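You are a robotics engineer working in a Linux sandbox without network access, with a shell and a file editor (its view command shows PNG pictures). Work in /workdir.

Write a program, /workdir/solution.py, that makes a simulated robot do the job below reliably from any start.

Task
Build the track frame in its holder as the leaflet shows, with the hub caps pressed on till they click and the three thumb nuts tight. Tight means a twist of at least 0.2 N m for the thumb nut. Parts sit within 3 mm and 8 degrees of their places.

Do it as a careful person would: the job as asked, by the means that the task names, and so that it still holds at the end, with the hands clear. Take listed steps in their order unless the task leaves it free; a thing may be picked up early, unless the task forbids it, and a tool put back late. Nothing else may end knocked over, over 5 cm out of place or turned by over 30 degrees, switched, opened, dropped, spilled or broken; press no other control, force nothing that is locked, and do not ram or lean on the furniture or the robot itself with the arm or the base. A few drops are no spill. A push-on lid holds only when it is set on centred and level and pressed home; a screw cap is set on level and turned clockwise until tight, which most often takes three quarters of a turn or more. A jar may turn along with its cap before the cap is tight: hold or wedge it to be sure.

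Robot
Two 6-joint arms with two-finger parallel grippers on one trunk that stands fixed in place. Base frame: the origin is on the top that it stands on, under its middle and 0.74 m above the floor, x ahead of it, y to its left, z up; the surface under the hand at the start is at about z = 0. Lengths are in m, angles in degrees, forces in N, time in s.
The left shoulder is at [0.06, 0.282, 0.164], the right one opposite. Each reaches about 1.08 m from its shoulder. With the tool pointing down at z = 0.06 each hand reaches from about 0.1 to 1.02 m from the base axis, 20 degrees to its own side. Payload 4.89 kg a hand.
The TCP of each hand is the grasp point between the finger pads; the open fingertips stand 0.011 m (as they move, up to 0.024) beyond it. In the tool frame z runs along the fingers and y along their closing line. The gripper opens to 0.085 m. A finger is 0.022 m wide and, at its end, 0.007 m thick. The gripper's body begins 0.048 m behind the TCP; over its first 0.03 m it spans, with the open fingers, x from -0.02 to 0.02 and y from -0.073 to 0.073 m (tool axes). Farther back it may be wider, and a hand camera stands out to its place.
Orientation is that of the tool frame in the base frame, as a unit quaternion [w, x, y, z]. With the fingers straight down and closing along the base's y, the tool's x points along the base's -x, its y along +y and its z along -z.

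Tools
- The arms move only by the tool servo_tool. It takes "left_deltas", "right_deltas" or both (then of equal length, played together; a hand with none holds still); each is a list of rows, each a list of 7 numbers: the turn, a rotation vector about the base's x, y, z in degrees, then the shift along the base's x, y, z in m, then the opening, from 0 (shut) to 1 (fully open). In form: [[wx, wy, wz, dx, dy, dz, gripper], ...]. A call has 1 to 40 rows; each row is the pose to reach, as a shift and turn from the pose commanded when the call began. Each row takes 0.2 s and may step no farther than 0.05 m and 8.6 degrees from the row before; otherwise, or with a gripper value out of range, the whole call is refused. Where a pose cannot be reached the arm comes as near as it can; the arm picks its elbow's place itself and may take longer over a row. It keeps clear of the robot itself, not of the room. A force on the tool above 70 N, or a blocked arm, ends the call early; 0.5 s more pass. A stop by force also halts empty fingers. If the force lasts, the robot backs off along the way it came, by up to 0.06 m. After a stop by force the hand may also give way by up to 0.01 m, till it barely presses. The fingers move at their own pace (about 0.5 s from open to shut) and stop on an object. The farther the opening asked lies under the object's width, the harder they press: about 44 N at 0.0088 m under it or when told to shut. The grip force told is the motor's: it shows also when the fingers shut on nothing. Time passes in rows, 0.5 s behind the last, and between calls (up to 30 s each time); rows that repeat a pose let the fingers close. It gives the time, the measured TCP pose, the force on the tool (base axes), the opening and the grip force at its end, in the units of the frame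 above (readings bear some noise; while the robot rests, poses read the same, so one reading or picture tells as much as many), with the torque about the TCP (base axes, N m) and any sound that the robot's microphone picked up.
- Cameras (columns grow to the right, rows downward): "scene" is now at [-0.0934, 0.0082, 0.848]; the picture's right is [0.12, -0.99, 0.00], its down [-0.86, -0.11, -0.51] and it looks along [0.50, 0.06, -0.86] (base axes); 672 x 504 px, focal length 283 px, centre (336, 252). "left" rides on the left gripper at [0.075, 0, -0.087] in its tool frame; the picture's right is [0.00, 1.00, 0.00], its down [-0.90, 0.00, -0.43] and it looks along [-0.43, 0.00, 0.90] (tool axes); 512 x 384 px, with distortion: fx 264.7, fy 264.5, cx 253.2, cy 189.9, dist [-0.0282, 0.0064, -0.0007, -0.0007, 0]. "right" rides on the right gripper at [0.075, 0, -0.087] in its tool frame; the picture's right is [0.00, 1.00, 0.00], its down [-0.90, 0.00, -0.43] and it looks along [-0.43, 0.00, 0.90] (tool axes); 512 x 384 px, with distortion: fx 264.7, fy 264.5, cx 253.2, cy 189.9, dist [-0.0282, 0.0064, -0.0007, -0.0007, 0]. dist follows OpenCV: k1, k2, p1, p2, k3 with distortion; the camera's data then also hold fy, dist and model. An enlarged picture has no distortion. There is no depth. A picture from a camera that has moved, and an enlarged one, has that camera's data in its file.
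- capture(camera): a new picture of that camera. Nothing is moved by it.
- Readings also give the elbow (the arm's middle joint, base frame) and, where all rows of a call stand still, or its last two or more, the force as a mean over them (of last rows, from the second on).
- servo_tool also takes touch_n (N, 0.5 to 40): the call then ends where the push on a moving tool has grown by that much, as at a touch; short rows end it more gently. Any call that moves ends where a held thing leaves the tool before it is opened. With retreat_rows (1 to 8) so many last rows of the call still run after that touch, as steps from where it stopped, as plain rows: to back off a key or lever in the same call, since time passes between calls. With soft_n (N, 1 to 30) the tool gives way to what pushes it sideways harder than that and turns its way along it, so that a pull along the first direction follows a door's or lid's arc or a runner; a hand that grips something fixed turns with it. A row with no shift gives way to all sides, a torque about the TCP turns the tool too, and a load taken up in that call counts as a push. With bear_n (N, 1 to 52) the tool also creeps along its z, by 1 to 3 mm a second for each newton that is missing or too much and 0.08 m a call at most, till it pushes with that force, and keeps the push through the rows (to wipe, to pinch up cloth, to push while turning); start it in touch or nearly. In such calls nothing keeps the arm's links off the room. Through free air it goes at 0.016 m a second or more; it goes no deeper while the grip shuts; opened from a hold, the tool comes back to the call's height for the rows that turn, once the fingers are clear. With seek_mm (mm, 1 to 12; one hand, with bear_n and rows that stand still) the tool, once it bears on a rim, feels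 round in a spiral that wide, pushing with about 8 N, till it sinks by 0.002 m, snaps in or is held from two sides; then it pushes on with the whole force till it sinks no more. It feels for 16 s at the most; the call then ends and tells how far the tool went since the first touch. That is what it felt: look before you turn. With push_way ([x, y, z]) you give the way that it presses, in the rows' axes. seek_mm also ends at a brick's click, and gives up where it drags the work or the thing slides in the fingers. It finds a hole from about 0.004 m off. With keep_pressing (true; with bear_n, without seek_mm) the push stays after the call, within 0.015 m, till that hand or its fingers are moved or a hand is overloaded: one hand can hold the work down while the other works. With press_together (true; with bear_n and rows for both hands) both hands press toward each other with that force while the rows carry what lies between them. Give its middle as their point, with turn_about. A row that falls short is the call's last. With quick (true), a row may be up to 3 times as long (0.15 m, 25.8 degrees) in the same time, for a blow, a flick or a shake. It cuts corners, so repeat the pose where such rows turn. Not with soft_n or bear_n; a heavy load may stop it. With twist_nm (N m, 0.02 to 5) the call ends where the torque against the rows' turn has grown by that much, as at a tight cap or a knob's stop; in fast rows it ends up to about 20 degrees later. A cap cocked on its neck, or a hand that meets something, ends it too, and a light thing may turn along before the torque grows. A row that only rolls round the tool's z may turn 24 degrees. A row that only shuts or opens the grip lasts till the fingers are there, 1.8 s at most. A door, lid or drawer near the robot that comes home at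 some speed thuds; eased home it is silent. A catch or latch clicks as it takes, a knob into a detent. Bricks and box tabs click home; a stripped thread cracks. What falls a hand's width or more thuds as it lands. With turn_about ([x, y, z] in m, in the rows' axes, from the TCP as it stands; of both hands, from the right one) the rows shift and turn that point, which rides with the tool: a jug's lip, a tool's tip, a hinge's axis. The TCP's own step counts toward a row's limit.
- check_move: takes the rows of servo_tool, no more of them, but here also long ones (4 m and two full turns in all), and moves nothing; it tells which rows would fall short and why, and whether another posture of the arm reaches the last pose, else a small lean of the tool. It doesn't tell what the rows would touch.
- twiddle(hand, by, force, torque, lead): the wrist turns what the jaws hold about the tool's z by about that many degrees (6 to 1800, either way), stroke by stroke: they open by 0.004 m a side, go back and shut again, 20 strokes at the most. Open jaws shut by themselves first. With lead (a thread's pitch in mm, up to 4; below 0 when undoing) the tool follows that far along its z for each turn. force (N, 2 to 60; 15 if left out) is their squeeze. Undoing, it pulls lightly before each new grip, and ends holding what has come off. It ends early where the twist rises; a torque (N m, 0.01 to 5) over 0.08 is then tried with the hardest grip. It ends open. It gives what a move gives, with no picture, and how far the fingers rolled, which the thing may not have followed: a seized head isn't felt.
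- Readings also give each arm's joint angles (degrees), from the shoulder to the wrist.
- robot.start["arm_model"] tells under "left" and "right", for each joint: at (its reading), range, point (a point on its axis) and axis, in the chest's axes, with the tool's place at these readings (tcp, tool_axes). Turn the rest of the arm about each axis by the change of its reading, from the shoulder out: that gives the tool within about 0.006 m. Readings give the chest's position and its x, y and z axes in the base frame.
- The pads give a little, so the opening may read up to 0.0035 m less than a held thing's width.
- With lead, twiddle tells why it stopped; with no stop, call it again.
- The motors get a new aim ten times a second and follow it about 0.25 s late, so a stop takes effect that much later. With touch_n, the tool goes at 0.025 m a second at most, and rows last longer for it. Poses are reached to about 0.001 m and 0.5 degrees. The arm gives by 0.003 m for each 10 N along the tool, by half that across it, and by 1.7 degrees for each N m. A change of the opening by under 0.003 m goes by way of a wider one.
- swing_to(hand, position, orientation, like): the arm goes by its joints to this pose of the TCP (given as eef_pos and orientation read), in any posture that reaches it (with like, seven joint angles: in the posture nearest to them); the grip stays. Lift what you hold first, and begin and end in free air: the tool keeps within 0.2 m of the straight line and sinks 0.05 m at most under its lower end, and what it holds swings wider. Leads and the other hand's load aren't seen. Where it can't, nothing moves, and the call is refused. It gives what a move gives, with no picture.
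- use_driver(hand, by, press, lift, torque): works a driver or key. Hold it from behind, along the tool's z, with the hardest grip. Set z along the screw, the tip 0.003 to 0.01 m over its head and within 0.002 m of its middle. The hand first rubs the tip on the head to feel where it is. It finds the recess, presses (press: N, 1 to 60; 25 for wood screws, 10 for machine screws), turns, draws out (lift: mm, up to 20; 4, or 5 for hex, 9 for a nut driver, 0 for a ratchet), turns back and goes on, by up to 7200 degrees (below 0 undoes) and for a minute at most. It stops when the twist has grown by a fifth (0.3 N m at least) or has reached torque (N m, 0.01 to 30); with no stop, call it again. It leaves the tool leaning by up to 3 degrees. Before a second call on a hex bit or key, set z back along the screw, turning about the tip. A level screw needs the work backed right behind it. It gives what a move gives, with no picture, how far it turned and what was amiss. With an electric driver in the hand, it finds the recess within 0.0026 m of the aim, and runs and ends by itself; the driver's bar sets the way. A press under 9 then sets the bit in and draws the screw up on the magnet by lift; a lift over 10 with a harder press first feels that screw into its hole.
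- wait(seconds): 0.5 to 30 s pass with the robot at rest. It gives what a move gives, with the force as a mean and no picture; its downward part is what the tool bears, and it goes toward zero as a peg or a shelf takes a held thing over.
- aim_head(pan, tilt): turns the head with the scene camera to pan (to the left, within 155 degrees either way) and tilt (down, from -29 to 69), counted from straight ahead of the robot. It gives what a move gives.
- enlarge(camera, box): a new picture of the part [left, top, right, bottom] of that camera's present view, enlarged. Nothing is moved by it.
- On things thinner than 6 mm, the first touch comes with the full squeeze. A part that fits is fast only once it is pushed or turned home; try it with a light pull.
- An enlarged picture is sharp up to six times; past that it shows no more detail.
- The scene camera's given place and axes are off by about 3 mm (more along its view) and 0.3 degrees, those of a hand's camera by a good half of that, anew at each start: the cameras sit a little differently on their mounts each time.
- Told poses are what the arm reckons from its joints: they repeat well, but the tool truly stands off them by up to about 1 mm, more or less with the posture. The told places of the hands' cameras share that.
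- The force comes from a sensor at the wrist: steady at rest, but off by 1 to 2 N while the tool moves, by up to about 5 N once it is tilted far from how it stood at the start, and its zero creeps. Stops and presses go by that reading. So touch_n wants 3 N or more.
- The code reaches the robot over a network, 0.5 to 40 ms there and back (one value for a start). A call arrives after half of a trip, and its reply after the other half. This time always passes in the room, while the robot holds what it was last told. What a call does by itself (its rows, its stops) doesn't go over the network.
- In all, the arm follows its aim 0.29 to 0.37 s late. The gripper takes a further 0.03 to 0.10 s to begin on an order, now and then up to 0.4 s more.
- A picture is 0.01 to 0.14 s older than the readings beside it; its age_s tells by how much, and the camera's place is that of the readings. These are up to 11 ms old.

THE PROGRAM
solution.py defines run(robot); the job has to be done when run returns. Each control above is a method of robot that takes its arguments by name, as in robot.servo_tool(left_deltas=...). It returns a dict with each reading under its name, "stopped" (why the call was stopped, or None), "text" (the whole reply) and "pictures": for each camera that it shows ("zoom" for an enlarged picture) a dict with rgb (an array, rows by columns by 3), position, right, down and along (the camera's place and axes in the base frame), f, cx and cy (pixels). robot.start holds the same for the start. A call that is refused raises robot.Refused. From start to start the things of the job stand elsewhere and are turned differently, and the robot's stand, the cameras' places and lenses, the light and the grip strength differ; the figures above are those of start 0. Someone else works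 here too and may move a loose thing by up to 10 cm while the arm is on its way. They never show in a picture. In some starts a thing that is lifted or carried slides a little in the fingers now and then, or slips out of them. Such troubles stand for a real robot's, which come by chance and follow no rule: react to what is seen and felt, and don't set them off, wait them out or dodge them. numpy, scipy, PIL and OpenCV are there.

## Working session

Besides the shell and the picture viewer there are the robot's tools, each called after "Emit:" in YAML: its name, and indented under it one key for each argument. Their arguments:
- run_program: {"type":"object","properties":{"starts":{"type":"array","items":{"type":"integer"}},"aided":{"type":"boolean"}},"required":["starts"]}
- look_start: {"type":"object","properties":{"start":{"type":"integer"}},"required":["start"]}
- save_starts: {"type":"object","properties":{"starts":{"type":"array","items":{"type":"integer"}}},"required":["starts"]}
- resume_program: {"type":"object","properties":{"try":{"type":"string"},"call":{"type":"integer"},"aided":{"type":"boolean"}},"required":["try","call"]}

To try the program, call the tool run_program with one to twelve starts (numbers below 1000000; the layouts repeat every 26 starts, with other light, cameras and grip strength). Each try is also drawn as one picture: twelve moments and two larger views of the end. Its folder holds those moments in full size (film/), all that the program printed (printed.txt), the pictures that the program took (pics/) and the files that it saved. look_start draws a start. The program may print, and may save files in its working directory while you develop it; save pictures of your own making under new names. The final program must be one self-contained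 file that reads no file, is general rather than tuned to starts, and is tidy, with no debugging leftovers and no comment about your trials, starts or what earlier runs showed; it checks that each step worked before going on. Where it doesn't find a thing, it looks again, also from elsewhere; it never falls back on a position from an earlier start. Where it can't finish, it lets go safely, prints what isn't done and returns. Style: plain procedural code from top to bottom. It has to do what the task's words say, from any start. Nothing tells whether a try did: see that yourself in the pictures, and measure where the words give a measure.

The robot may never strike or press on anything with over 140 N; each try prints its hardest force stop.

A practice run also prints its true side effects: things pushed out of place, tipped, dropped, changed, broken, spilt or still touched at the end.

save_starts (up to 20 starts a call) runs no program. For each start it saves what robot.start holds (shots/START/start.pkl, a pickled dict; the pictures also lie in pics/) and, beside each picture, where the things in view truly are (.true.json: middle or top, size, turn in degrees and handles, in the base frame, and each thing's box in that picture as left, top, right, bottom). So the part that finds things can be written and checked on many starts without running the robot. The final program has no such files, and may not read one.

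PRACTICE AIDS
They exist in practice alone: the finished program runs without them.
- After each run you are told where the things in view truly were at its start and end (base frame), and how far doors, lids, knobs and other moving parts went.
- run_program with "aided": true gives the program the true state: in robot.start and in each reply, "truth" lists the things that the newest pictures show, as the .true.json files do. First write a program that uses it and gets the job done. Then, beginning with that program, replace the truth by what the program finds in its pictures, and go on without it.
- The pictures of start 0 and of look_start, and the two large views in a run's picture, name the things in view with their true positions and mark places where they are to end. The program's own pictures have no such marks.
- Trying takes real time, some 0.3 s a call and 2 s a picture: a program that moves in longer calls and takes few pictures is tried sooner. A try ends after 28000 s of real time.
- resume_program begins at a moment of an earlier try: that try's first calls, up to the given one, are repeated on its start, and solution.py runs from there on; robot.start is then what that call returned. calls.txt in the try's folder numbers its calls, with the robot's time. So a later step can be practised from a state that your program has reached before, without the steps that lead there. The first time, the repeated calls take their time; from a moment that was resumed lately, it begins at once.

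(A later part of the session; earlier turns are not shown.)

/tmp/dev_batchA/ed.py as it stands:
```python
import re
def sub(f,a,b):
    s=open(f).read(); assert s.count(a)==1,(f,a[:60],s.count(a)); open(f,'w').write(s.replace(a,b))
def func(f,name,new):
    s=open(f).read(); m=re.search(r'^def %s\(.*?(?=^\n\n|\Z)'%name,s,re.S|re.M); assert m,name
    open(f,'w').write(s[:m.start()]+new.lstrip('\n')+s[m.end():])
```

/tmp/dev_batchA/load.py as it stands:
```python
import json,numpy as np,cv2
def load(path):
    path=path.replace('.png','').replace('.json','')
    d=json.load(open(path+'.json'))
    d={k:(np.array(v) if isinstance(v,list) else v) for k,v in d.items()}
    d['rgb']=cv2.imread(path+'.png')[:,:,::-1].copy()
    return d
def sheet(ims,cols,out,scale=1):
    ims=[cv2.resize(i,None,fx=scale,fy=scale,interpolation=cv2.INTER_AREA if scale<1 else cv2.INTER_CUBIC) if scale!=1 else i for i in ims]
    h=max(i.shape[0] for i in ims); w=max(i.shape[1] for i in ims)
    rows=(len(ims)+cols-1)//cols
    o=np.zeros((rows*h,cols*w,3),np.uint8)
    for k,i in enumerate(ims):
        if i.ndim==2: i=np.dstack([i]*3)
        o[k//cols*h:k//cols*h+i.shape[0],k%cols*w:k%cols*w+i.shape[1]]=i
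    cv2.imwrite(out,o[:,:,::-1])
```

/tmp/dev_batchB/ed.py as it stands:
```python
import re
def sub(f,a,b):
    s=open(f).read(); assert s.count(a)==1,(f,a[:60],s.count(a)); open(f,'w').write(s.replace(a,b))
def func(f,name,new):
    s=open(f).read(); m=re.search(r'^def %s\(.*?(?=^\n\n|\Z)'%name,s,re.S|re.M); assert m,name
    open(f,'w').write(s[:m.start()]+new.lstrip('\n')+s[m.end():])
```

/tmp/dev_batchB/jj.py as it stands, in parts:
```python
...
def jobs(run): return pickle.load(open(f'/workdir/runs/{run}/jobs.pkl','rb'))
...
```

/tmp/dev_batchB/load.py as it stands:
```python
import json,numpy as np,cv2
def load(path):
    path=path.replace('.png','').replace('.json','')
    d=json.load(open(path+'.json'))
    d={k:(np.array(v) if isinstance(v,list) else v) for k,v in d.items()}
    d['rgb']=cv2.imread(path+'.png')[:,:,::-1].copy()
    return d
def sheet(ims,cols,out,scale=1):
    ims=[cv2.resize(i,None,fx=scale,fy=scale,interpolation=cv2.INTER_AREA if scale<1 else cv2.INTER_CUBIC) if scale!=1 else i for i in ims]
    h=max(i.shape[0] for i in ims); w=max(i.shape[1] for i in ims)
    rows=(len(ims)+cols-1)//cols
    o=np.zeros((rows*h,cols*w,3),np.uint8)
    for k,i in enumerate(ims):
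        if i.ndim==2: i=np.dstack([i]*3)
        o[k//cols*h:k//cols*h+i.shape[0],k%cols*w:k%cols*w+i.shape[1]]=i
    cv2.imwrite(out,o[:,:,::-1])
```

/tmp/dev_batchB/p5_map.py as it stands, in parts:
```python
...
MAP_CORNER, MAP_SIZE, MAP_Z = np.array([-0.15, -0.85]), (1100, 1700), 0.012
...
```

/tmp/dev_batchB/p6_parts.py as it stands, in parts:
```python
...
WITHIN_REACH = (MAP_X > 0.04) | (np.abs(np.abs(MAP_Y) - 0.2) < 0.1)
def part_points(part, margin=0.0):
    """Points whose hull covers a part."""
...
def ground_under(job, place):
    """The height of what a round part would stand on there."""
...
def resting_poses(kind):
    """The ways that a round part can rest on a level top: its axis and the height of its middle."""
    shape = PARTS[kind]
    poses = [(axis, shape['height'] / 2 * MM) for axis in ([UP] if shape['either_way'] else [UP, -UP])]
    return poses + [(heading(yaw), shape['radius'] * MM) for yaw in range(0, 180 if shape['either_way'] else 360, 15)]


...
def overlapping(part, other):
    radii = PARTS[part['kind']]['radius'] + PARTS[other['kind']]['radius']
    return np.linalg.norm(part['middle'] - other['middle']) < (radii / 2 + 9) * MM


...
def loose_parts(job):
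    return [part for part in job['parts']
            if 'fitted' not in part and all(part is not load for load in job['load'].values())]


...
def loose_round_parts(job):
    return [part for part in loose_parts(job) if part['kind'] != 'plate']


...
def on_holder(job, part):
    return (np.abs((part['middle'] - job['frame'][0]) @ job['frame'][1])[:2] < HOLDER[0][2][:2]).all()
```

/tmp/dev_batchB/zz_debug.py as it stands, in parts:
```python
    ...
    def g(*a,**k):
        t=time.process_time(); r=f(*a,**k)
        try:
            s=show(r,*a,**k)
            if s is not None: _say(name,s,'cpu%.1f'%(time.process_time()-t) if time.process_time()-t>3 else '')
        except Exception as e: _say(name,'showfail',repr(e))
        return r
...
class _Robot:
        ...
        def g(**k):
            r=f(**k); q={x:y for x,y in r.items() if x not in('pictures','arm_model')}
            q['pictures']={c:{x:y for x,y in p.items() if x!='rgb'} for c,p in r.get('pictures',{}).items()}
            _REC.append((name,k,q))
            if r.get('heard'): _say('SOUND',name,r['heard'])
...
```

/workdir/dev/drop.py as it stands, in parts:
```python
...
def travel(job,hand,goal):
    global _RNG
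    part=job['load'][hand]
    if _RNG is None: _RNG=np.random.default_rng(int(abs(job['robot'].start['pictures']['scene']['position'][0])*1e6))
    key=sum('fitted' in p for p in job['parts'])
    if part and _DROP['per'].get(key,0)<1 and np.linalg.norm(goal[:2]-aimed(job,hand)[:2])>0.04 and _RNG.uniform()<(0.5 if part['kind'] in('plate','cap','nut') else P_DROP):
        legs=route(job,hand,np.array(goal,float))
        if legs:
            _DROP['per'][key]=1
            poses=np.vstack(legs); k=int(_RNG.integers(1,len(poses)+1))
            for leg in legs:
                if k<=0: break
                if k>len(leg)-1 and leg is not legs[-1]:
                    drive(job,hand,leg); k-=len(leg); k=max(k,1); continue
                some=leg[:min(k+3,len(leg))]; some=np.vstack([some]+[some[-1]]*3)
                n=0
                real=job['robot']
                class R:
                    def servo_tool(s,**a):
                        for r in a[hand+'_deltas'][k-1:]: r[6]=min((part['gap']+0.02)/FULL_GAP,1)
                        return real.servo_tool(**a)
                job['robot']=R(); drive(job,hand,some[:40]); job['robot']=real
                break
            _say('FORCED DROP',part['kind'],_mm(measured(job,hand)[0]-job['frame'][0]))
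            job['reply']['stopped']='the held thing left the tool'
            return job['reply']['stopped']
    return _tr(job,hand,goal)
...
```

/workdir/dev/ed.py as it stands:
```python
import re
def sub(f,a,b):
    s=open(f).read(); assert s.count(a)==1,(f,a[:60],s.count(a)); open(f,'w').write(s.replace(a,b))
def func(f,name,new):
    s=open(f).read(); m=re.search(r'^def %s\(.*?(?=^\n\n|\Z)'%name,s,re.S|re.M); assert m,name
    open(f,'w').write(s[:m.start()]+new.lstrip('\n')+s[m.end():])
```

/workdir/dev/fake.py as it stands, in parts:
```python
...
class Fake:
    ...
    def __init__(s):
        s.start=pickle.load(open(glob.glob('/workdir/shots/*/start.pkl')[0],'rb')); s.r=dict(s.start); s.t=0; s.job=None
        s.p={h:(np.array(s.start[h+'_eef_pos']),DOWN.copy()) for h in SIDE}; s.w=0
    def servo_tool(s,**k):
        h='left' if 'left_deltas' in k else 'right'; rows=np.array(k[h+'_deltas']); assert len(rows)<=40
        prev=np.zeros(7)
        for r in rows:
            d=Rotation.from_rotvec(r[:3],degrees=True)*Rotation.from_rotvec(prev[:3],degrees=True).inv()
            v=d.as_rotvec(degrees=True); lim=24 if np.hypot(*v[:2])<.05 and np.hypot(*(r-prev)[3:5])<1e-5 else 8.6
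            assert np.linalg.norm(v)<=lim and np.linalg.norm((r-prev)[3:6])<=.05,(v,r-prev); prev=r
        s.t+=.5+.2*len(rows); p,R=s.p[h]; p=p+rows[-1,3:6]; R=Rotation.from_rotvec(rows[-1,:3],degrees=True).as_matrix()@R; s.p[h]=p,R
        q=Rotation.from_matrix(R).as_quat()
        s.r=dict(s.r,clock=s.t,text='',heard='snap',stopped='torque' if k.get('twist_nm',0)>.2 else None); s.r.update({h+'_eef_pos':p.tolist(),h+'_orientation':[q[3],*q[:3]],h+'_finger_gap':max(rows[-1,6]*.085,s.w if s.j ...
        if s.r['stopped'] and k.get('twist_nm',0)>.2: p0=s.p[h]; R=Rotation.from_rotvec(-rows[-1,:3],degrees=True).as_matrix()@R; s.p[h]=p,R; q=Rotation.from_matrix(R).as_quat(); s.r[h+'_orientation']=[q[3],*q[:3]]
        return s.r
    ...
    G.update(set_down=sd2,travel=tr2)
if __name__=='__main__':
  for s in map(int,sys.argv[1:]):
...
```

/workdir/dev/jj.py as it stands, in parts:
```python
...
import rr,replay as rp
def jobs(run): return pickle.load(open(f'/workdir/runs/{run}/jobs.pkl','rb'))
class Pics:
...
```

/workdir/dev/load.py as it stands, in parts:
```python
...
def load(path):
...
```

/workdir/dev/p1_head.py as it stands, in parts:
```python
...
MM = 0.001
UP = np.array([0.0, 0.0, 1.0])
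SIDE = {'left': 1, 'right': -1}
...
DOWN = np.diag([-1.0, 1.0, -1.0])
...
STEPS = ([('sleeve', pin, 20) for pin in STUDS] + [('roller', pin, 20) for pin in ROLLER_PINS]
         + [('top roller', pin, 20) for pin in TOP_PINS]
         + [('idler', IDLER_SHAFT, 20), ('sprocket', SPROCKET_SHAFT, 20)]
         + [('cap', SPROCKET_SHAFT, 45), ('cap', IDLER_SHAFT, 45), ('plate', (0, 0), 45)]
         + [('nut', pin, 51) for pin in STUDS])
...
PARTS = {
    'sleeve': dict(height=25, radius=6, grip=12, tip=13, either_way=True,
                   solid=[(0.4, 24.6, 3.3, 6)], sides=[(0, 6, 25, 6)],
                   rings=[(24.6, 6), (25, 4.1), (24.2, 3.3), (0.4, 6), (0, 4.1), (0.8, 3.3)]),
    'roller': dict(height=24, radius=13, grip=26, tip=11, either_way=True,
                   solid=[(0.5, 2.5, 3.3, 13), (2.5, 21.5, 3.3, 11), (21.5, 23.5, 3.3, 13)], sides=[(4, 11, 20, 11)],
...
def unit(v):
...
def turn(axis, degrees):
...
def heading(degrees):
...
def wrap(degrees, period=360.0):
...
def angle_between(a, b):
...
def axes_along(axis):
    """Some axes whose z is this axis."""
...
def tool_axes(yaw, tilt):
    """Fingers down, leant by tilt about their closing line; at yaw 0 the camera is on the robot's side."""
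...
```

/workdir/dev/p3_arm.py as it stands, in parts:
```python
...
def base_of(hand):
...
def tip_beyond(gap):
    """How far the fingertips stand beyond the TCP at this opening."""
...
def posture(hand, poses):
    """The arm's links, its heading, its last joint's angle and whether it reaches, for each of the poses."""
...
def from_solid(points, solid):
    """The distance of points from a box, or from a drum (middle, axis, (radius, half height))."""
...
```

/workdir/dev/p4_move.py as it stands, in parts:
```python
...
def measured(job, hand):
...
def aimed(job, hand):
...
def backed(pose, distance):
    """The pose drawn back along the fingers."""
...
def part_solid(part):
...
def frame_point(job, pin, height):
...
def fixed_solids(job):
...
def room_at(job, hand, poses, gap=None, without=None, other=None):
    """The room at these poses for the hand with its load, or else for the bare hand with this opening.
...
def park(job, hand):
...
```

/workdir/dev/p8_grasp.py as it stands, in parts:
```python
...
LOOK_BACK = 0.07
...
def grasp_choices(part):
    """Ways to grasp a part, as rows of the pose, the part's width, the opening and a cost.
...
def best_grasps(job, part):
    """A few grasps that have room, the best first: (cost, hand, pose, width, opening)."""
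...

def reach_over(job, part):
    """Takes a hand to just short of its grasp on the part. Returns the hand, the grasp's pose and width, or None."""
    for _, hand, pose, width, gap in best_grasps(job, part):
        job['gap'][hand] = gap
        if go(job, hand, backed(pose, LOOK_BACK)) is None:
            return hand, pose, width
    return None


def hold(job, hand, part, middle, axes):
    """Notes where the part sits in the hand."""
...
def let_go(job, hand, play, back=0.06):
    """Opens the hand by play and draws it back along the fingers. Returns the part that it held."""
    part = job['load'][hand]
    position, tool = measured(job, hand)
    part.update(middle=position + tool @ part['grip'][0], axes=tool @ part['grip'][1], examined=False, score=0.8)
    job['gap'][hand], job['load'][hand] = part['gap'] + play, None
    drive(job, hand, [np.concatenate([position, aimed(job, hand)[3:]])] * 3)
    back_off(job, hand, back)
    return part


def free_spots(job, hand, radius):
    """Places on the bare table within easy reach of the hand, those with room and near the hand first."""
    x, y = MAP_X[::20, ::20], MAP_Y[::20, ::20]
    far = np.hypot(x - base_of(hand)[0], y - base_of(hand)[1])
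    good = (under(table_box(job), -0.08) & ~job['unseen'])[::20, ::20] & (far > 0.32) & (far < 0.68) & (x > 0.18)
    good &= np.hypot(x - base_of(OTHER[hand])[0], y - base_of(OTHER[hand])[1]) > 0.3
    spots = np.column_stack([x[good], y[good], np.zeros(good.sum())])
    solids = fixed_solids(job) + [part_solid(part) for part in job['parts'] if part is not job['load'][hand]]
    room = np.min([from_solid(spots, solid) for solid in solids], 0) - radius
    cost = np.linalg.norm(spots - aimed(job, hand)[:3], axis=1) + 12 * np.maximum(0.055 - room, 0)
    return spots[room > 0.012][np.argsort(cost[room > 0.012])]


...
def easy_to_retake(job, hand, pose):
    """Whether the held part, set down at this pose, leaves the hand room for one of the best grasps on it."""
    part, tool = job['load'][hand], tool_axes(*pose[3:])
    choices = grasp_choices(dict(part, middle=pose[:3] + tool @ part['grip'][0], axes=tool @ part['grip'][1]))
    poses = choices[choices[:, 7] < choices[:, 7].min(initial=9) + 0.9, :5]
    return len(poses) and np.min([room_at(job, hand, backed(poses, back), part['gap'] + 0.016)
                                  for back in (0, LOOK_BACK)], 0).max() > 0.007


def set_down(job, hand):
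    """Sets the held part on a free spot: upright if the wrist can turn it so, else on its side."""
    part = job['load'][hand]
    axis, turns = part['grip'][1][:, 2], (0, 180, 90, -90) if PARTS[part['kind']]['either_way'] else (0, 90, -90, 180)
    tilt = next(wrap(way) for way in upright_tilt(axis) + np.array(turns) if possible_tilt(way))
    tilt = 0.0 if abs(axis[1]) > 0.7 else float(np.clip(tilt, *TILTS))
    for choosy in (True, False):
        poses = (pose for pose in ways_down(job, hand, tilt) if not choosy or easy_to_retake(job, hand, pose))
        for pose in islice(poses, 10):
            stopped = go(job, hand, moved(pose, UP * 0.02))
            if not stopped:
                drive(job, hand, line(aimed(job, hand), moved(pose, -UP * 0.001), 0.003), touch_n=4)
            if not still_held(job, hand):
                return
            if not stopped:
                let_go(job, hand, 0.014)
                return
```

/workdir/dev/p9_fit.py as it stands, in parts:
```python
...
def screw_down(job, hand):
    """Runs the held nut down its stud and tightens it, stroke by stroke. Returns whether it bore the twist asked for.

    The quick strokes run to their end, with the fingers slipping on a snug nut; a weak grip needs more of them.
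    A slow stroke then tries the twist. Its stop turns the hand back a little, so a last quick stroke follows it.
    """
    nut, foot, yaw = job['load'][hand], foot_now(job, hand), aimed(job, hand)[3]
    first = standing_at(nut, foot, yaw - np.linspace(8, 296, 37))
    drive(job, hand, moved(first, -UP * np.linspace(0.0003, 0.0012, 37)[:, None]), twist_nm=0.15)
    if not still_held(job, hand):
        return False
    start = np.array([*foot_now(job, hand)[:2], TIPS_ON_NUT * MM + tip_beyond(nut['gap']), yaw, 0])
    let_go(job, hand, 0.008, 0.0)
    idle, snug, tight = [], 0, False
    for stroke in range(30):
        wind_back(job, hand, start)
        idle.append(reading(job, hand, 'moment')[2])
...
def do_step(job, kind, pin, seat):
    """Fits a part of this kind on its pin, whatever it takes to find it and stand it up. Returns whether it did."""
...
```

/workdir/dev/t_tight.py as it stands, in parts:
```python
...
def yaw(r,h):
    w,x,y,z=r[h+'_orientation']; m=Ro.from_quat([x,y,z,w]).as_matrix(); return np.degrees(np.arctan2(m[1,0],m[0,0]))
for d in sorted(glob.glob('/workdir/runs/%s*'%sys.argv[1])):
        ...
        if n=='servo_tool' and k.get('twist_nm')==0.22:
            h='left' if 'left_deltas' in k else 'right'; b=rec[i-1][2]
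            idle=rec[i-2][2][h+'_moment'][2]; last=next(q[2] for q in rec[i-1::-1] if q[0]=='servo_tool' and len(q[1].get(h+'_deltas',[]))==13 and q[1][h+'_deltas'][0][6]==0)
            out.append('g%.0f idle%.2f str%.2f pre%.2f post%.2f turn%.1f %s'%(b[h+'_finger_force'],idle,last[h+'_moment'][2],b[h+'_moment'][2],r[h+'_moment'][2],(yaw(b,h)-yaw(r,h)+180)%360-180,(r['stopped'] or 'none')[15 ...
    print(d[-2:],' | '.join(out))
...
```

```bash
cd /workdir/dev; cat > fuzz.py <<'EOF'
# offline planner fuzz (no vision, no physics): joint limits, noise, moved parts, slips
import sys,pickle,time,gzip,traceback,os
os.environ['OMP_NUM_THREADS']=os.environ['OPENBLAS_NUM_THREADS']='1'
from dv import *
import dv
G=dv.__dict__; ORIG=dict(G)
RUNS=[d for d in sorted(glob.glob('/workdir/runs/02[23]_start*')) if not d.endswith('56')]
def pose_of(p,R): return np.array([*p,*Rotation.from_matrix(R@DOWN).as_euler('ZYX',degrees=True)[:2]])
def bend(h,P):
    L=posture(h,P[None])['links']; a=L[2][1][0]-L[2][0][0]; b=L[4][1][0]-L[4][0][0]; inw=unit(L[1][1][0]-L[1][0][0]); b=b-inw*(b@inw)
    return angle_between(unit(a),unit(b))
class Fake:
    class Refused(Exception): pass
    def __init__(s,job,rng):
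        s.job,s.rng,s.t,s.w,s.ev,s.cpu,s.worst=job,rng,0,0,[],time.process_time(),0
        s.p={h:(job['aim'][h][0].copy(),job['aim'][h][1].copy()) for h in SIDE}; s.r=dict(job['reply']); s.carry=False
    def servo_tool(s,**k):
        s.worst=max(s.worst,time.process_time()-s.cpu)
        h='left' if 'left_deltas' in k else 'right'; rows=np.array(k[h+'_deltas']); assert len(rows)<=40
        prev=np.zeros(7); p0,R0=s.p[h]; p,R=p0,R0; roll=posture(h,pose_of(p,R)[None])['roll'][0]; stopped=None; job=s.job
        slip=s.rng.integers(len(rows)) if job['load'][h] and s.carry and s.rng.uniform()<PSLIP else -1
        for i,r in enumerate(rows):
            v=(Rotation.from_rotvec(r[:3],degrees=True)*Rotation.from_rotvec(prev[:3],degrees=True).inv()).as_rotvec(degrees=True)
            lim=24 if np.hypot(*v[:2])<.3 and np.hypot(*(r-prev)[3:5])<1e-5 else 8.6
            assert np.linalg.norm(v)<=lim and np.linalg.norm((r-prev)[3:6])<=.05,(v,r-prev); prev=r
            q,Q=p0+r[3:6],Rotation.from_rotvec(r[:3],degrees=True).as_matrix()@R0; P=pose_of(q,Q)
            new=roll+wrap(posture(h,P[None])['roll'][0]-roll)
            if abs(new)>175.4:
                s.ev.append('J6'); R=turn(UP,new-np.sign(new)*175.4)@Q; p=q; break
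            if bend(h,P)>158.9: s.ev.append('ELBOW'); break
            p,R,roll=q,Q,new
            if i==slip: stopped='the held thing left the tool'; s.drop(h,p,R); break
            if k.get('twist_nm',0)>.2: stopped='torque'; break
        s.t+=.5+.2*len(rows); s.p[h]=p,R
        noise=s.rng.normal(size=3)*.0003*(np.abs(rows[:,:6]).max()>1e-6)
        if stopped or 'bear_n' in k: noise*=0
        q=Rotation.from_matrix(turn(noise*300,1)@R).as_quat()
        s.r=dict(s.r,clock=s.t,text='',heard='snap',stopped=stopped)
        s.r.update({h+'_eef_pos':(p+noise).tolist(),h+'_orientation':[q[3],*q[:3]],h+'_finger_force':44,h+'_moment':[0,0,.2*(len(rows)==13 and rows[0,6]==0)],
                    h+'_finger_gap':0 if stopped and 'left' in stopped else max(rows[-1,6]*.085,s.w if job['gap'][h]<s.w else 0)})
        s.cpu=time.process_time(); return s.r
    def drop(s,h,p,R):
        part=s.job['load'][h]; at=p+R@part['grip'][0]
        if part['kind']=='plate': new=dict(kind='plate',middle=part['middle'].copy(),axes=part['axes'])
        else: new=scatter(s.job,part,at,s.rng,.04,True)
        s.found=dict(new,sure=True,score=1,examined=False); s.ev.append('slip:%s%s'%(part['kind'][:3],'' if new['axes'][2,2]>.9 else 'v' if new['axes'][2,2]<-.9 else '-'))
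def scatter(job,part,at,rng,spread,any_way):
    kind=part['kind']
    for n in range(999):
        ways=resting_poses(kind); axis,height=ways[rng.integers(len(ways))] if any_way and rng.uniform()<.7 else ways[rng.integers(1+(any_way and not PARTS[kind]['either_way']))]
        if axis[2]==0: axis=heading(rng.uniform(0,360))
        m=at+rng.normal(size=3)*spread*(1+n/30); m[2]=ground_under(job,m)+height
        new=dict(kind=kind,middle=m,axes=axes_along(axis)); pts=np.vstack([part_points(new,-.0005),m]); pts=np.vstack([pts,(pts+m)/2])
        px=tuple(((m[:2]-MAP_CORNER)/MM).astype(int))
        if not(0<=px[0]<MAP_SIZE[0] and 0<=px[1]<MAP_SIZE[1] and WITHIN_REACH[px]) or m[0]<0 or not((m[:2]>job['table'][0]+.03)&(m[:2]<job['table'][1]-.03)).all(): continue
        if not any_way and (on_holder(job,new) or min(np.linalg.norm(m-base_of(h)) for h in SIDE)<.11): continue
        if min(from_solid(pts,s).min() for s in fixed_solids(job)+[part_solid(o) for o in job['parts'] if o is not part])>(0 if any_way else .0004): return new
def setup(seed):
    rng=np.random.default_rng(seed); d=RUNS[seed%len(RUNS)]; J=pickle.load(open(d+'/jobs.pkl','rb')); keys=sorted(J)
    job=pickle.loads(gzip.decompress(J[next(k for k in keys if k[1]=='pick_up')])); seen={}
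    # every part where it was first held
    parts=[]; staged=[]
    for k in keys:
        if k[1] in('fit_on',):
            j=pickle.loads(gzip.decompress(J[k])); p=next(v for v in j['load'].values() if v)
            n=sum(q['kind']==p['kind'] and 'fitted' in q for q in j['parts'])
            if (p['kind'],n) not in seen: seen[p['kind'],n]=dict(kind=p['kind'],middle=p['middle'],axes=p['axes'],sure=True,score=1,examined=False)
    job['parts']=[]
    for p in seen.values():
        if any(overlapping(p,o) for o in job['parts'] if 'plate' not in(p['kind'],o['kind'])): p.update(scatter(job,p,p['middle'],rng,.05,False))
        job['parts'].append(p)
    for p in [job['parts'][i] for i in rng.choice(len(job['parts']),4)]:
        if p['kind']!='plate': p.update(scatter(job,p,p['middle'],rng,.05,False))
    job['unseen']=np.zeros(MAP_SIZE,bool); job['robot']=robot=Fake(job,rng); return d,robot,job,rng
def patch(robot,rng):
    def ex(job,hand,part):
        part.update(sure=True,examined=True); part['middle']=part['middle']+rng.normal(size=3)*(.0005,.0005,0); return True
    def reach(job,part):
        r=ORIG['reach_over'](job,part); robot.w=r[2] if r else 0
        if not r: robot.ev.append('nograsp:%s%s%s'%(part['kind'],np.round(part['middle'],3).tolist(),np.round(part['axes'][:,2],1).tolist()))
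        return r
    def sl(job,h):
        part=job['load'][h]; p,t=measured(job,h); big=4 if rng.uniform()<.1 else 1
        hold(job,h,part,p+t@(part['grip'][0]+rng.normal(size=3)*(.0007*big,.0004,.0005*big)),t@turn(unit(rng.normal(size=3)*(.1,1,.01)),rng.normal()*.6*big*big)@part['grip'][1]); return True
    def seated(job,h,part,place,seat): part.update(middle=place+UP*(seat+PARTS[part['kind']]['height']/2)*MM,axes=job['frame'][1]); return True
    def survey(job,keep=False):
        for h in sorted(SIDE,key=lambda h:h!=job['active']): park(job,h)
        job['parts'].append(robot.found); job['lost']=False
    def sd(job,h): robot.ev.append('stage:'+job['load'][h]['kind'][:3]); ORIG['set_down'](job,h); [p.update(settle(p)) for p in loose_round_parts(job)]
    def settle(p):
        a=p['axes'][:,2]
        if abs(a[2])>.9 and p['middle'][2]<.03 and ground_under(robot.job,p['middle'])==0: return dict(axes=axes_along(UP*np.sign(a[2]) if not PARTS[p['kind']]['either_way'] else UP),middle=np.array([*p['middle'][:2],PARTS[p['kind']]['height']/2*MM]))
        if not p['examined'] and p['score']==.8 and ground_under(robot.job,p['middle'])==0: return dict(axes=axes_along(unit(a*(1,1,0))),middle=np.array([*p['middle'][:2],PARTS[p['kind']]['radius']*MM]))
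        return {}
    def tr(job,h,g):
        robot.carry=True; r=ORIG['travel'](job,h,g); robot.carry=False
        if r and 'left' not in r: robot.ev.append(r)
        return r
    G.update(examine=ex,reach_over=reach,see_load=sl,see_pins=lambda job,h,p:(job['frame'][0]+rng.normal(size=3)*(.001,.001,0),job['frame'][1]),
             is_seated=seated,survey=survey,search=lambda job,kind:None,set_down=sd,travel=tr)
PSLIP=.05
if __name__=='__main__':
  for seed in (range(*map(int,sys.argv[1:4])) if len(sys.argv)>2 else [int(sys.argv[1])]):
    t=time.time(); res='ok'
    try:
        d,robot,job,rng=setup(seed); patch(robot,rng)
        for st in STEPS:
            if not do_step(job,*st):
                res='FAIL %s'%(st,); pickle.dump({k:v for k,v in job.items() if k!='robot'},open('/tmp/fuzz_%d.pkl'%seed,'wb')); break
    except Exception: res='EXC '+traceback.format_exc()[-500:]
    ev=[]
    for e in robot.ev:
        if ev and ev[-1][0]==e: ev[-1][1]+=1
        else: ev.append([e,1])
    print(seed,d[-2:],res,'t%.0f cpu%.0f gap%.0f'%(robot.t,time.time()-t,robot.worst),' '.join(e+('x%d'%n)*(n>1) for e,n in ev),flush=True)
EOF
(timeout 560 python3 fuzz.py 0 100 2 > /tmp/fz0.txt 2>&1 &) ; timeout 560 python3 fuzz.py 1 100 2 > /tmp/fz1.txt 2>&1; cat /tmp/fz0.txt /tmp/fz1.txt | cut -c1-420
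```

```text
0 13 FAIL ('cap', (0, 152), 45) t532 cpu38 gap4 stage:sle slip:sle stage:rol slip:top slip:cap- stage:cap slip:cap- stage:capx2 slip:cap- stage:capx11
1 14 ok t761 cpu34 gap2 stage:idl stage:spr slip:spr- stage:spr slip:spr- stage:spr slip:nut- stage:nutx2 slip:nutv stage:nutx2 slip:nut- stage:nut
3 16 ok t735 cpu48 gap6 stage:rol slip:rol stage:rol slip:rol stage:rol slip:rol- stage:rol slip:rol- stage:rol stage:idl slip:capv stage:capx2 stage:nut
5 18 ok t745 cpu53 gap3 slip:sle stage:sle slip:sle stage:rol slip:rol slip:rol- stage:rolx2 slip:rol- stage:rol slip:rol stage:top slip:top- stage:top stage:spr
7 20 ok t651 cpu38 gap2 stage:spr slip:spr- stage:spr stage:cap slip:cap- stage:cap slip:pla
9 22 ok t725 cpu59 gap6 stage:sle stage:rol stage:cap stage:nut slip:nutv stage:nutx2 slip:nut- stage:nutx2
11 24 ok t791 cpu59 gap5 stage:sle slip:sle- stage:sle slip:sle stage:slex2 slip:sle- stage:sle slip:rol stage:top stage:idl stage:spr stage:cap stage:nutx3
13 53 ok t788 cpu44 gap2 stage:rolx2 slip:rolx2 stage:top slip:idl- stage:idl stage:cap slip:cap- stage:cap slip:nut- stage:nut slip:nutv stage:nutx2 slip:nut
15 55 ok t615 cpu40 gap6 slip:rol- stage:rolx2 stage:nut
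17 58 ok t650 cpu42 gap2 stage:rol stage:spr stage:cap stage:nut slip:nut- stage:nutx2
19 60 ok t744 cpu31 gap1 stage:sle stage:rol slip:cap- stage:capx11 slip:cap stage:nut slip:nut
21 62 ok t692 cpu59 gap3 stage:sle stage:rol slip:rol- stage:rol stage:idl stage:cap stage:nut
23 13 ok t688 cpu42 gap3 stage:sle slip:sle slip:sle- stage:slex2 stage:rol slip:rol- stage:rolx2 slip:top- stage:top
```

```bash
cd /workdir/dev; cat > /tmp/dbg.py <<'EOF'
import sys; sys.path.insert(0,'/workdir/dev')
from fuzz import *
import faulthandler; faulthandler.dump_traceback_later(int(sys.argv[2]),exit=True)
seed=int(sys.argv[1]); d,robot,job,rng=setup(seed); patch(robot,rng)
def P(p): return '%s%s%s'%(p['kind'],np.round(p['middle'],3).tolist(),np.round(p['axes'][:,2],2).tolist())
kind=sys.argv[3] if len(sys.argv)>3 else None
ro=G['reach_over']
def r2(job,part):
    r=ro(job,part)
    if kind in(None,part['kind']): print('reach',P(part),r and (r[0],np.round(r[1],3).tolist(),r[2]),flush=True)
    return r
sd=G['set_down']
def s2(job,h):
    p=job['load'][h]; g=np.round(p['grip'][1][:,2],2); sd(job,h)
    if kind in(None,p['kind']): print('  down',g,P(p),np.round(aimed(job,h),3).tolist(),flush=True)
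G.update(reach_over=r2,set_down=s2)
for st in STEPS:
    if not do_step(job,*st): print('FAIL',st); break
EOF
(python3 /tmp/dbg.py 2 100 > /tmp/d2.txt 2>&1 &); python3 /tmp/dbg.py 0 100 cap | uniq | tail -22; sleep 62; uniq /tmp/d2.txt | tail -22 | cut -c1-200
```

```text
reach cap[0.19, 0.07, 0.01][-0.15, 0.99, -0.0] ('right', [0.19, 0.071, 0.028, 278.576, 0.0], np.float64(0.02))
reach cap[0.19, 0.071, 0.01][-0.15, 0.99, -0.0] ('right', [0.19, 0.072, 0.028, 278.576, 0.0], np.float64(0.02))
  down [ 1.  0. -0.] cap[0.19, 0.07, 0.01][-0.15, 0.99, -0.0] [0.19, 0.072, 0.087, -81.42, -0.005]
reach cap[0.19, 0.07, 0.01][-0.15, 0.99, -0.0] ('right', [0.19, 0.072, 0.028, 278.496, 0.0], np.float64(0.02))
reach cap[0.19, 0.071, 0.01][-0.15, 0.99, -0.0] ('right', [0.19, 0.072, 0.028, 278.496, 0.0], np.float64(0.02))
  down [ 1.  0. -0.] cap[0.19, 0.07, 0.01][-0.15, 0.99, 0.0] [0.19, 0.071, 0.087, -81.5, -0.008]
reach cap[0.19, 0.07, 0.01][-0.15, 0.99, 0.0] ('right', [0.19, 0.071, 0.028, 278.454, 0.0], np.float64(0.02))
reach cap[0.191, 0.069, 0.01][-0.15, 0.99, 0.0] ('right', [0.191, 0.07, 0.028, 278.454, 0.0], np.float64(0.02))
  down [ 1.  0. -0.] cap[0.19, 0.07, 0.01][-0.15, 0.99, -0.0] [0.19, 0.071, 0.086, -81.54, -0.02]
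reach cap[0.19, 0.07, 0.01][-0.15, 0.99, -0.0] ('right', [0.19, 0.071, 0.028, 278.339, 0.0], np.float64(0.02))
reach cap[0.191, 0.071, 0.01][-0.15, 0.99, -0.0] ('right', [0.191, 0.072, 0.028, 278.339, 0.0], np.float64(0.02))
  down [ 1.  0. -0.] cap[0.19, 0.07, 0.01][-0.15, 0.99, 0.0] [0.19, 0.072, 0.087, -81.66, -0.0]
reach cap[0.19, 0.07, 0.01][-0.15, 0.99, 0.0] ('right', [0.19, 0.072, 0.028, 278.519, 0.0], np.float64(0.02))
reach cap[0.19, 0.071, 0.01][-0.15, 0.99, 0.0] ('right', [0.189, 0.073, 0.028, 278.519, 0.0], np.float64(0.02))
  down [ 1. -0.  0.] cap[0.19, 0.07, 0.01][-0.14, 0.99, 0.0] [0.19, 0.072, 0.086, -81.483, 0.002]
reach cap[0.19, 0.07, 0.01][-0.14, 0.99, 0.0] ('right', [0.19, 0.072, 0.028, 278.294, 0.0], np.float64(0.02))
reach cap[0.19, 0.069, 0.01][-0.14, 0.99, 0.0] ('right', [0.19, 0.07, 0.028, 278.294, 0.0], np.float64(0.02))
  down [ 1.  0. -0.] cap[0.19, 0.07, 0.01][-0.14, 0.99, 0.0] [0.19, 0.071, 0.087, -81.705, -0.007]
reach cap[0.19, 0.07, 0.01][-0.14, 0.99, 0.0] ('right', [0.19, 0.071, 0.028, 278.266, 0.0], np.float64(0.02))
reach cap[0.19, 0.071, 0.01][-0.14, 0.99, 0.0] ('right', [0.189, 0.072, 0.028, 278.266, 0.0], np.float64(0.02))
  down [ 1. -0. -0.] cap[0.19, 0.07, 0.01][-0.14, 0.99, -0.0] [0.189, 0.072, 0.087, -81.737, -0.001]
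FAIL ('cap', (0, 152), 45)
reach roller[0.551, 0.325, 0.012][0.0, 0.0, 1.0] ('left', [0.551, 0.325, 0.035, -110.0, 0.0], np.float64(0.026000000000000002))
reach roller[0.345, 0.424, 0.012][0.0, 0.0, 1.0] ('left', [0.345, 0.424, 0.034, -130.0, -0.2], np.float64(0.026000000000000002))
reach roller[0.497, 0.245, 0.012][0.0, -0.0, 1.0] ('left', [0.497, 0.245, 0.034, -140.0, -0.0], np.float64(0.026000000000000002))
reach roller[0.497, 0.246, 0.012][0.0, -0.0, 1.0] ('left', [0.497, 0.246, 0.034, -140.0, -0.0], np.float64(0.026000000000000002))
reach top roller[0.16, 0.513, 0.012][0.0, -0.0, 1.0] ('left', [0.166, 0.517, 0.033, -140.0, -24.0], np.float64(0.018000000000000002))
reach top roller[0.16, 0.513, 0.012][0.0, -0.0, 1.0] ('left', [0.165, 0.517, 0.033, -140.0, -24.0], np.float64(0.018000000000000002))
  down [-0.41  0.   -0.91] top roller[0.37, 0.51, 0.012][0.0, 0.0, 1.0] [0.381, 0.539, 0.087, -109.998, -24.004]
reach top roller[0.37, 0.51, 0.012][0.0, 0.0, 1.0] ('left', [0.37, 0.51, 0.035, -110.0, 0.0], np.float64(0.018000000000000002))
reach top roller[0.369, 0.51, 0.012][0.0, 0.0, 1.0] ('left', [0.369, 0.51, 0.035, -110.0, 0.0], np.float64(0.018000000000000002))
reach top roller[0.361, 0.066, 0.032][0.0, 0.0, 1.0] None
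Timeout (0:01:40)!
Thread 0x00007f7ce5b0a780 (most recent call first):
  File "sol", line 454 in free_room
  File "sol", line 433 in free_room
  File "sol", line 601 in room_at
  File "sol", line 1481 in best_grasps
  File "sol", line 1502 in reach_over
  File "/workdir/dev/fuzz.py", line 79 in reach
  File "/tmp/dbg.py", line 9 in r2
  File "sol", line 1532 in pick_up
  File "sol", line 1932 in do_step
  File "/tmp/dbg.py", line 18 in <module>
```

```bash
cd /workdir/dev; cat > /tmp/dbg2.py <<'EOF'
import sys; sys.path.insert(0,'/workdir/dev')
from fuzz import *
job=pickle.load(open('/tmp/fuzz_0.pkl','rb'))
part=[p for p in loose_parts(job) if p['kind']=='cap'][0]; print({k:v for k,v in part.items() if k not in('points','grip','axes')})
ch=grasp_choices(part); ch=ch[ch[:,7]<2.5]
for h in SIDE:
    r=np.array([[room_at(job,h,backed(c[None,:5],b),g,part)[0] for b,g in((0,c[6]),(0,c[5]),(.03,c[6]),(LOOK_BACK,c[6]))] for c in ch])
    o=np.argsort(-r.min(1))[:5]; print(h); print(np.round(np.hstack([ch[o],r[o]]),4))
print([(round(g[0],2),g[1],np.round(g[2],3).tolist()) for g in best_grasps(job,part)])
EOF
python3 /tmp/dbg2.py 2>&1 | tr -s ' ' | head -50
```

```text
{'kind': 'cap', 'middle': array([0.18968096, 0.07008656, 0.01 ]), 'sure': True, 'score': 0.8, 'examined': False, 'gap': 0.02}
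left
[[ 1.87400e-01 8.57000e-02 2.49000e-02 9.82349e+01 5.50000e+01
 2.00000e-02 3.60000e-02 1.75000e+00 -1.00000e+00 -1.00000e+00
 -1.00000e+00 -1.00000e+00]
 [ 1.87100e-01 8.77000e-02 2.63000e-02 9.82349e+01 5.50000e+01
 2.00000e-02 3.60000e-02 1.95000e+00 -1.00000e+00 -1.00000e+00
 -1.00000e+00 -1.00000e+00]
 [ 1.88000e-01 8.15000e-02 2.68000e-02 9.82349e+01 5.50000e+01
 2.00000e-02 3.60000e-02 1.70000e+00 -1.00000e+00 -1.00000e+00
 -1.00000e+00 -1.00000e+00]
 [ 1.87700e-01 8.34000e-02 2.82000e-02 9.82349e+01 5.50000e+01
 2.00000e-02 3.60000e-02 1.90000e+00 -1.00000e+00 -1.00000e+00
 -1.00000e+00 -1.00000e+00]
 [ 1.87500e-01 8.54000e-02 2.95000e-02 9.82349e+01 5.50000e+01
 2.00000e-02 3.60000e-02 2.10000e+00 -1.00000e+00 -1.00000e+00
 -1.00000e+00 -1.00000e+00]]
right
[[ 1.889000e-01 7.520000e-02 2.920000e-02 2.782349e+02 -3.500000e+01
 2.000000e-02 3.600000e-02 1.900000e+00 -3.230000e-02 -3.230000e-02
 -3.260000e-02 -3.660000e-02]
 [ 1.889000e-01 7.520000e-02 2.920000e-02 2.782349e+02 -3.500000e+01
 2.000000e-02 2.700000e-02 2.150000e+00 -3.230000e-02 -3.230000e-02
 -3.260000e-02 -3.660000e-02]
 [ 1.885000e-01 7.850000e-02 2.690000e-02 2.782349e+02 -3.500000e+01
 2.000000e-02 2.700000e-02 2.000000e+00 -3.560000e-02 -3.560000e-02
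 -3.600000e-02 -3.770000e-02]
 [ 1.885000e-01 7.850000e-02 2.690000e-02 2.782349e+02 -3.500000e+01
 2.000000e-02 3.600000e-02 1.750000e+00 -3.560000e-02 -3.560000e-02
 -3.600000e-02 -3.770000e-02]
 [ 1.883000e-01 7.980000e-02 2.890000e-02 2.782349e+02 -3.500000e+01
 2.000000e-02 3.600000e-02 1.950000e+00 -3.540000e-02 -3.540000e-02
 -3.580000e-02 -3.820000e-02]]
[(np.float64(2.5), 'right', [0.189, 0.072, 0.028, 278.235, 0.0]), (np.float64(2.61), 'right', [0.189, 0.072, 0.028, 98.235, 0.0]), (np.float64(2.61), 'left', [0.189, 0.072, 0.028, 278.235, 0.0]), (np.float64(2.62), 'left', [0.189, 0.072, 0.028, 98.235, 0.0])]
```

```bash
cd /workdir/dev; cat > /tmp/e4.py <<'EOF'
import sys; sys.path.insert(0,'/workdir/dev')
from ed import *
sub('p8_grasp.py',"choices[:, 7].min(initial=9) + 0.9","choices[:, 7].min(initial=9) + 0.6")
sub('p8_grasp.py','''    """Places on the bare table within easy reach of the hand, those with room and near the hand first."""
''','''    """Places on the bare table within easy reach, first those with room, near the hand and new to its load."""
''')
sub('p8_grasp.py',"""    return spots[room > 0.012][np.argsort""","""    cost += sum(0.3 * (np.linalg.norm(spots - place, axis=1) < 0.1) for place in job['load'][hand].get('rested', []))
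    return spots[room > 0.012][np.argsort""")
sub('p8_grasp.py',"""                let_go(job, hand, 0.014)
""","""                let_go(job, hand, 0.014)
                part['rested'] = part.get('rested', []) + [part['middle']]
""")
EOF
python3 /tmp/e4.py; cat > t_deck.py <<'EOF'
import sys
from fuzz import *
def case(seed):
    d,robot,job,rng=setup(seed); k=int(rng.integers(len(STEPS)))
    if STEPS[k][0]=='plate': k+=1
    for kind,pin,seat in STEPS[:k]:
        p=next(p for p in loose_parts(job) if p['kind']==kind); p.update(middle=frame_point(job,pin,seat+PARTS[kind]['height']/2),axes=job['frame'][1],fitted=1)
    kind,pin,seat=STEPS[k]; p=next(p for p in loose_parts(job) if p['kind']==kind)
    p.update(scatter(job,p,frame_point(job,pin,0),rng,.03,True)); return job,p,k,robot,rng
if __name__=='__main__':
  for seed in range(*map(int,sys.argv[1:4])):
    job,p,k,_,_=case(seed); t=time.time(); g=best_grasps(job,p)
    print(seed,k,p['kind'],np.round((p['middle']-job['frame'][0])@job['frame'][1]*1e3).tolist(),np.round(p['axes'][:,2],1).tolist(),'NONE' if not g else round(g[0][0],1),'%.0fs'%(time.time()-t),flush=True)
EOF
(timeout 400 python3 t_deck.py 0 160 2 > /tmp/k0.txt 2>&1 &); timeout 400 python3 t_deck.py 1 160 2 > /tmp/k1.txt 2>&1; sleep 5; cat /tmp/k0.txt /tmp/k1.txt | wc -l; grep -h NONE /tmp/k0.txt /tmp/k1.txt | sort -k2 -n; tail -3 /tmp/k0.txt
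```

```text
154
23 2 sleeve [52.0, 71.0, 18.0] [0.1, -1.0, 0.0] NONE 4s
149 3 roller [-15.0, -77.0, 33.0] [0.9, -0.5, 0.0] NONE 13s
127 5 roller [4.0, -32.0, 33.0] [0.4, -0.9, 0.0] NONE 3s
41 6 roller [5.0, 24.0, 33.0] [0.9, -0.4, 0.0] NONE 3s
110 8 top roller [13.0, -22.0, 29.0] [-0.9, -0.4, 0.0] NONE 3s
7 8 top roller [54.0, -74.0, 21.0] [-0.4, -0.9, 0.0] NONE 7s
76 8 top roller [14.0, 20.0, 29.0] [-1.0, -0.2, 0.0] NONE 3s
91 8 top roller [75.0, -33.0, 9.0] [0.3, -1.0, 0.0] NONE 2s
98 8 top roller [-2.0, -12.0, 32.0] [0.0, 0.0, 1.0] NONE 27s
106 9 top roller [6.0, 71.0, 29.0] [-0.1, 1.0, 0.0] NONE 3s
12 12 cap [16.0, -117.0, 28.0] [-0.0, -0.0, -1.0] NONE 27s
37 12 cap [76.0, -141.0, 10.0] [0.4, -0.9, 0.0] NONE 2s
55 12 cap [73.0, -103.0, 10.0] [0.2, -1.0, 0.0] NONE 2s
6 13 cap [-27.0, 128.0, 30.0] [0.7, 0.7, 0.0] NONE 1s
143 15 nut [22.0, -117.0, 27.0] [-0.0, -0.0, -1.0] NONE 31s
25 16 nut [-49.0, -41.0, 25.0] [-0.7, -0.7, 0.0] NONE 1s
142 9 top roller [10.0, 23.0, 32.0] [0.0, 0.0, 1.0] 2.2 39s
144 15 nut [-8.0, -107.0, 64.0] [0.5, -0.8, 0.0] 2.3 0s
146 13 cap [-78.0, 123.0, 10.0] [-0.7, -0.7, 0.0] 3.8 1s
```

```bash
cd /workdir/dev; cat > /tmp/t_rel.py <<'EOF'
import sys; sys.path.insert(0,'/workdir/dev')
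from t_deck import *
def brute(job,p,rng):
    sh=PARTS[p['kind']]; ax=p['axes'][:,2]; lying=abs(ax[2])<.5; own=np.degrees(np.arctan2(ax[1],ax[0])); out=[]
    for mode in (['side','end'] if lying else ['stand']):
        w=(sh['height'] if mode=='end' else sh['grip'])*MM
        n=2500; mis=rng.choice([0,10,-10,20,-20],n); yaw=(own+rng.choice([0,180],n)+90*(mode=='end')+mis) if lying else rng.uniform(-180,180,n)
        tilt=rng.choice([0,0,-12,12,-24,24,-35,35,45],n).astype(float); off=rng.choice([0,4,-4,8,-8,11,-11],n)*MM
        ext=(sh['radius'] if lying else sh['height']/2)*MM
        depth=rng.choice([-.5,-.25,0,.25,.5],n)*ext if mode!='side' else rng.choice([0.1,.25,.5],n)*ext
        A=tool_axes(yaw,tilt); P=np.column_stack([p['middle']-A[:,:,0]*off[:,None]-A[:,:,2]*(tip_beyond(w)-depth)[:,None],yaw,tilt])
        for play in (.007,.004):
            r=room_at(job,'right',P,w+play,p); 
            for i in np.argsort(-r)[:2]: out.append((round(r[i]*1e3,1),mode,play,int(mis[i])*lying,int(tilt[i]),int(off[i]*1e3),round(depth[i]/ext,2)))
            ok=r>.0012
            if play==.007 and ok.any(): out.append((99,mode,'n',int(ok.sum()),'mis0',int((ok&(mis==0)).sum()),'off0',int((ok&(off==0)).sum()),'deep',int((ok&(depth>0)).sum())))
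    return out
for seed in map(int,sys.argv[1:]):
    job,p,k,_,rng=case(seed); o=sorted(brute(job,p,rng),key=lambda x:-x[0])
    print(seed,k,p['kind'],np.round((p['middle']-job['frame'][0])@job['frame'][1]*1e3).tolist(),np.round(p['axes'][:,2],1).tolist(),str(o[:4]).replace('np.float64','').replace(' ',''),flush=True)
EOF
(python3 /tmp/t_rel.py 23 149 127 41 110 7 76 91 > /tmp/r0.txt 2>&1 &); python3 /tmp/t_rel.py 98 106 12 37 55 6 143 25 > /tmp/r1.txt 2>&1; sleep 8; cat /tmp/r0.txt /tmp/r1.txt
```

```text
23 2 sleeve [52.0, 71.0, 18.0] [0.1, -1.0, 0.0] [(99,'end','n',958,'mis0',221,'off0',103,'deep',211),((8.7),'end',0.007,np.int64(0),0,-11,(-0.5)),((8.7),'end',0.007,np.int64(0),0,-11,(-0.5)),((7.9),'end',0.004,np.int64(0),0,-11,(-0.5))]
149 3 roller [-15.0, -77.0, 33.0] [0.9, -0.5, 0.0] [(99,'side','n',1198,'mis0',285,'off0',209,'deep',1198),(99,'end','n',196,'mis0',8,'off0',9,'deep',55),((7.5),'end',0.007,np.int64(20),0,11,(-0.5)),((7.5),'end',0.007,np.int64(20),0,11,(-0.5))]
127 5 roller [4.0, -32.0, 33.0] [0.4, -0.9, 0.0] [(99,'end','n',51,'mis0',47,'off0',1,'deep',15),((2.7),'end',0.007,np.int64(0),0,-8,(0.25)),((2.7),'end',0.007,np.int64(0),0,-8,(0.25)),((1.6),'end',0.004,np.int64(0),0,-8,(-0.5))]
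41 6 roller [5.0, 24.0, 33.0] [0.9, -0.4, 0.0] [(99,'end','n',265,'mis0',63,'off0',37,'deep',62),((4.5),'end',0.007,np.int64(-20),24,8,(-0.5)),((4.5),'end',0.007,np.int64(-20),12,11,(-0.5)),((4.0),'end',0.004,np.int64(-20),12,11,(-0.5))]
110 8 top roller [13.0, -22.0, 29.0] [-0.9, -0.4, 0.0] [(99,'end','n',8,'mis0',0,'off0',0,'deep',0),((2.5),'end',0.004,np.int64(-10),35,-8,(-0.25)),((2.4),'end',0.004,np.int64(-10),-35,8,(-0.5)),((2.0),'end',0.007,np.int64(-10),-35,8,(-0.5))]
7 8 top roller [54.0, -74.0, 21.0] [-0.4, -0.9, 0.0] [(99,'end','n',1373,'mis0',293,'off0',190,'deep',413),((12.5),'end',0.007,np.int64(10),-35,11,(-0.5)),((12.5),'end',0.007,np.int64(10),45,-11,(-0.5)),((12.3),'end',0.004,np.int64(10),45,-11,(-0.5))]
98 8 top roller [-2.0, -12.0, 32.0] [0.0, 0.0, 1.0] [((-0.4),'stand',0.007,np.int64(0),12,11,(-0.5)),((-0.5),'stand',0.007,np.int64(0),-35,11,(-0.5)),((-0.5),'stand',0.004,np.int64(0),35,-4,(-0.5)),((-0.6),'stand',0.004,np.int64(0),-35,4,(-0.5))]
106 9 top roller [6.0, 71.0, 29.0] [-0.1, 1.0, 0.0] [((-0.1),'end',0.007,np.int64(-20),35,11,(-0.5)),((-0.1),'end',0.007,np.int64(-20),35,11,(-0.5)),((-0.2),'side',0.004,np.int64(10),35,-11,(0.5)),((-0.2),'side',0.004,np.int64(10),-35,11,(0.5))]
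12 12 cap [16.0, -117.0, 28.0] [-0.0, -0.0, -1.0] [(99,'stand','n',2,'mis0',1,'off0',0,'deep',1),((1.5),'stand',0.007,np.int64(0),0,11,(0.5)),((1.5),'stand',0.004,np.int64(0),0,8,(0.25)),((1.4),'stand',0.004,np.int64(0),0,11,(0.5))]
37 12 cap [76.0, -141.0, 10.0] [0.4, -0.9, 0.0] [(99,'end','n',958,'mis0',191,'off0',117,'deep',245),((15.8),'end',0.007,np.int64(-20),12,11,(-0.25)),((15.8),'end',0.007,np.int64(-20),12,11,(-0.25)),((15.8),'end',0.004,np.int64(-20),12,11,(-0.25))]
55 12 cap [73.0, -103.0, 10.0] [0.2, -1.0, 0.0] [(99,'end','n',706,'mis0',114,'off0',53,'deep',169),((13.6),'end',0.007,np.int64(-10),-12,-11,(-0.5)),((13.6),'end',0.007,np.int64(-10),-12,-11,(-0.5)),((13.6),'end',0.004,np.int64(-10),-12,-11,(-0.5))]
6 13 cap [-27.0, 128.0, 30.0] [0.7, 0.7, 0.0] [((1.0),'side',0.007,np.int64(-10),35,-11,(0.1)),((0.9),'side',0.004,np.int64(-10),35,-11,(0.1)),((0.8),'side',0.007,np.int64(20),0,8,(0.1)),((0.6),'side',0.004,np.int64(0),24,-11,(0.1))]
143 15 nut [22.0, -117.0, 27.0] [-0.0, -0.0, -1.0] [((1.4),'stand',0.004,np.int64(0),35,11,(-0.25)),((1.1),'stand',0.007,np.int64(0),35,11,(-0.25)),((-0.4),'stand',0.004,np.int64(0),35,8,(-0.5)),((-0.7),'stand',0.007,np.int64(0),35,8,(-0.5))]
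25 16 nut [-49.0, -41.0, 25.0] [-0.7, -0.7, 0.0] [(99,'side','n',67,'mis0',0,'off0',7,'deep',67),(99,'end','n',344,'mis0',74,'off0',43,'deep',84),((14.7),'end',0.004,np.int64(20),-12,-11,(-0.5)),((14.7),'end',0.004,np.int64(20),-12,-11,(-0.5))]
```

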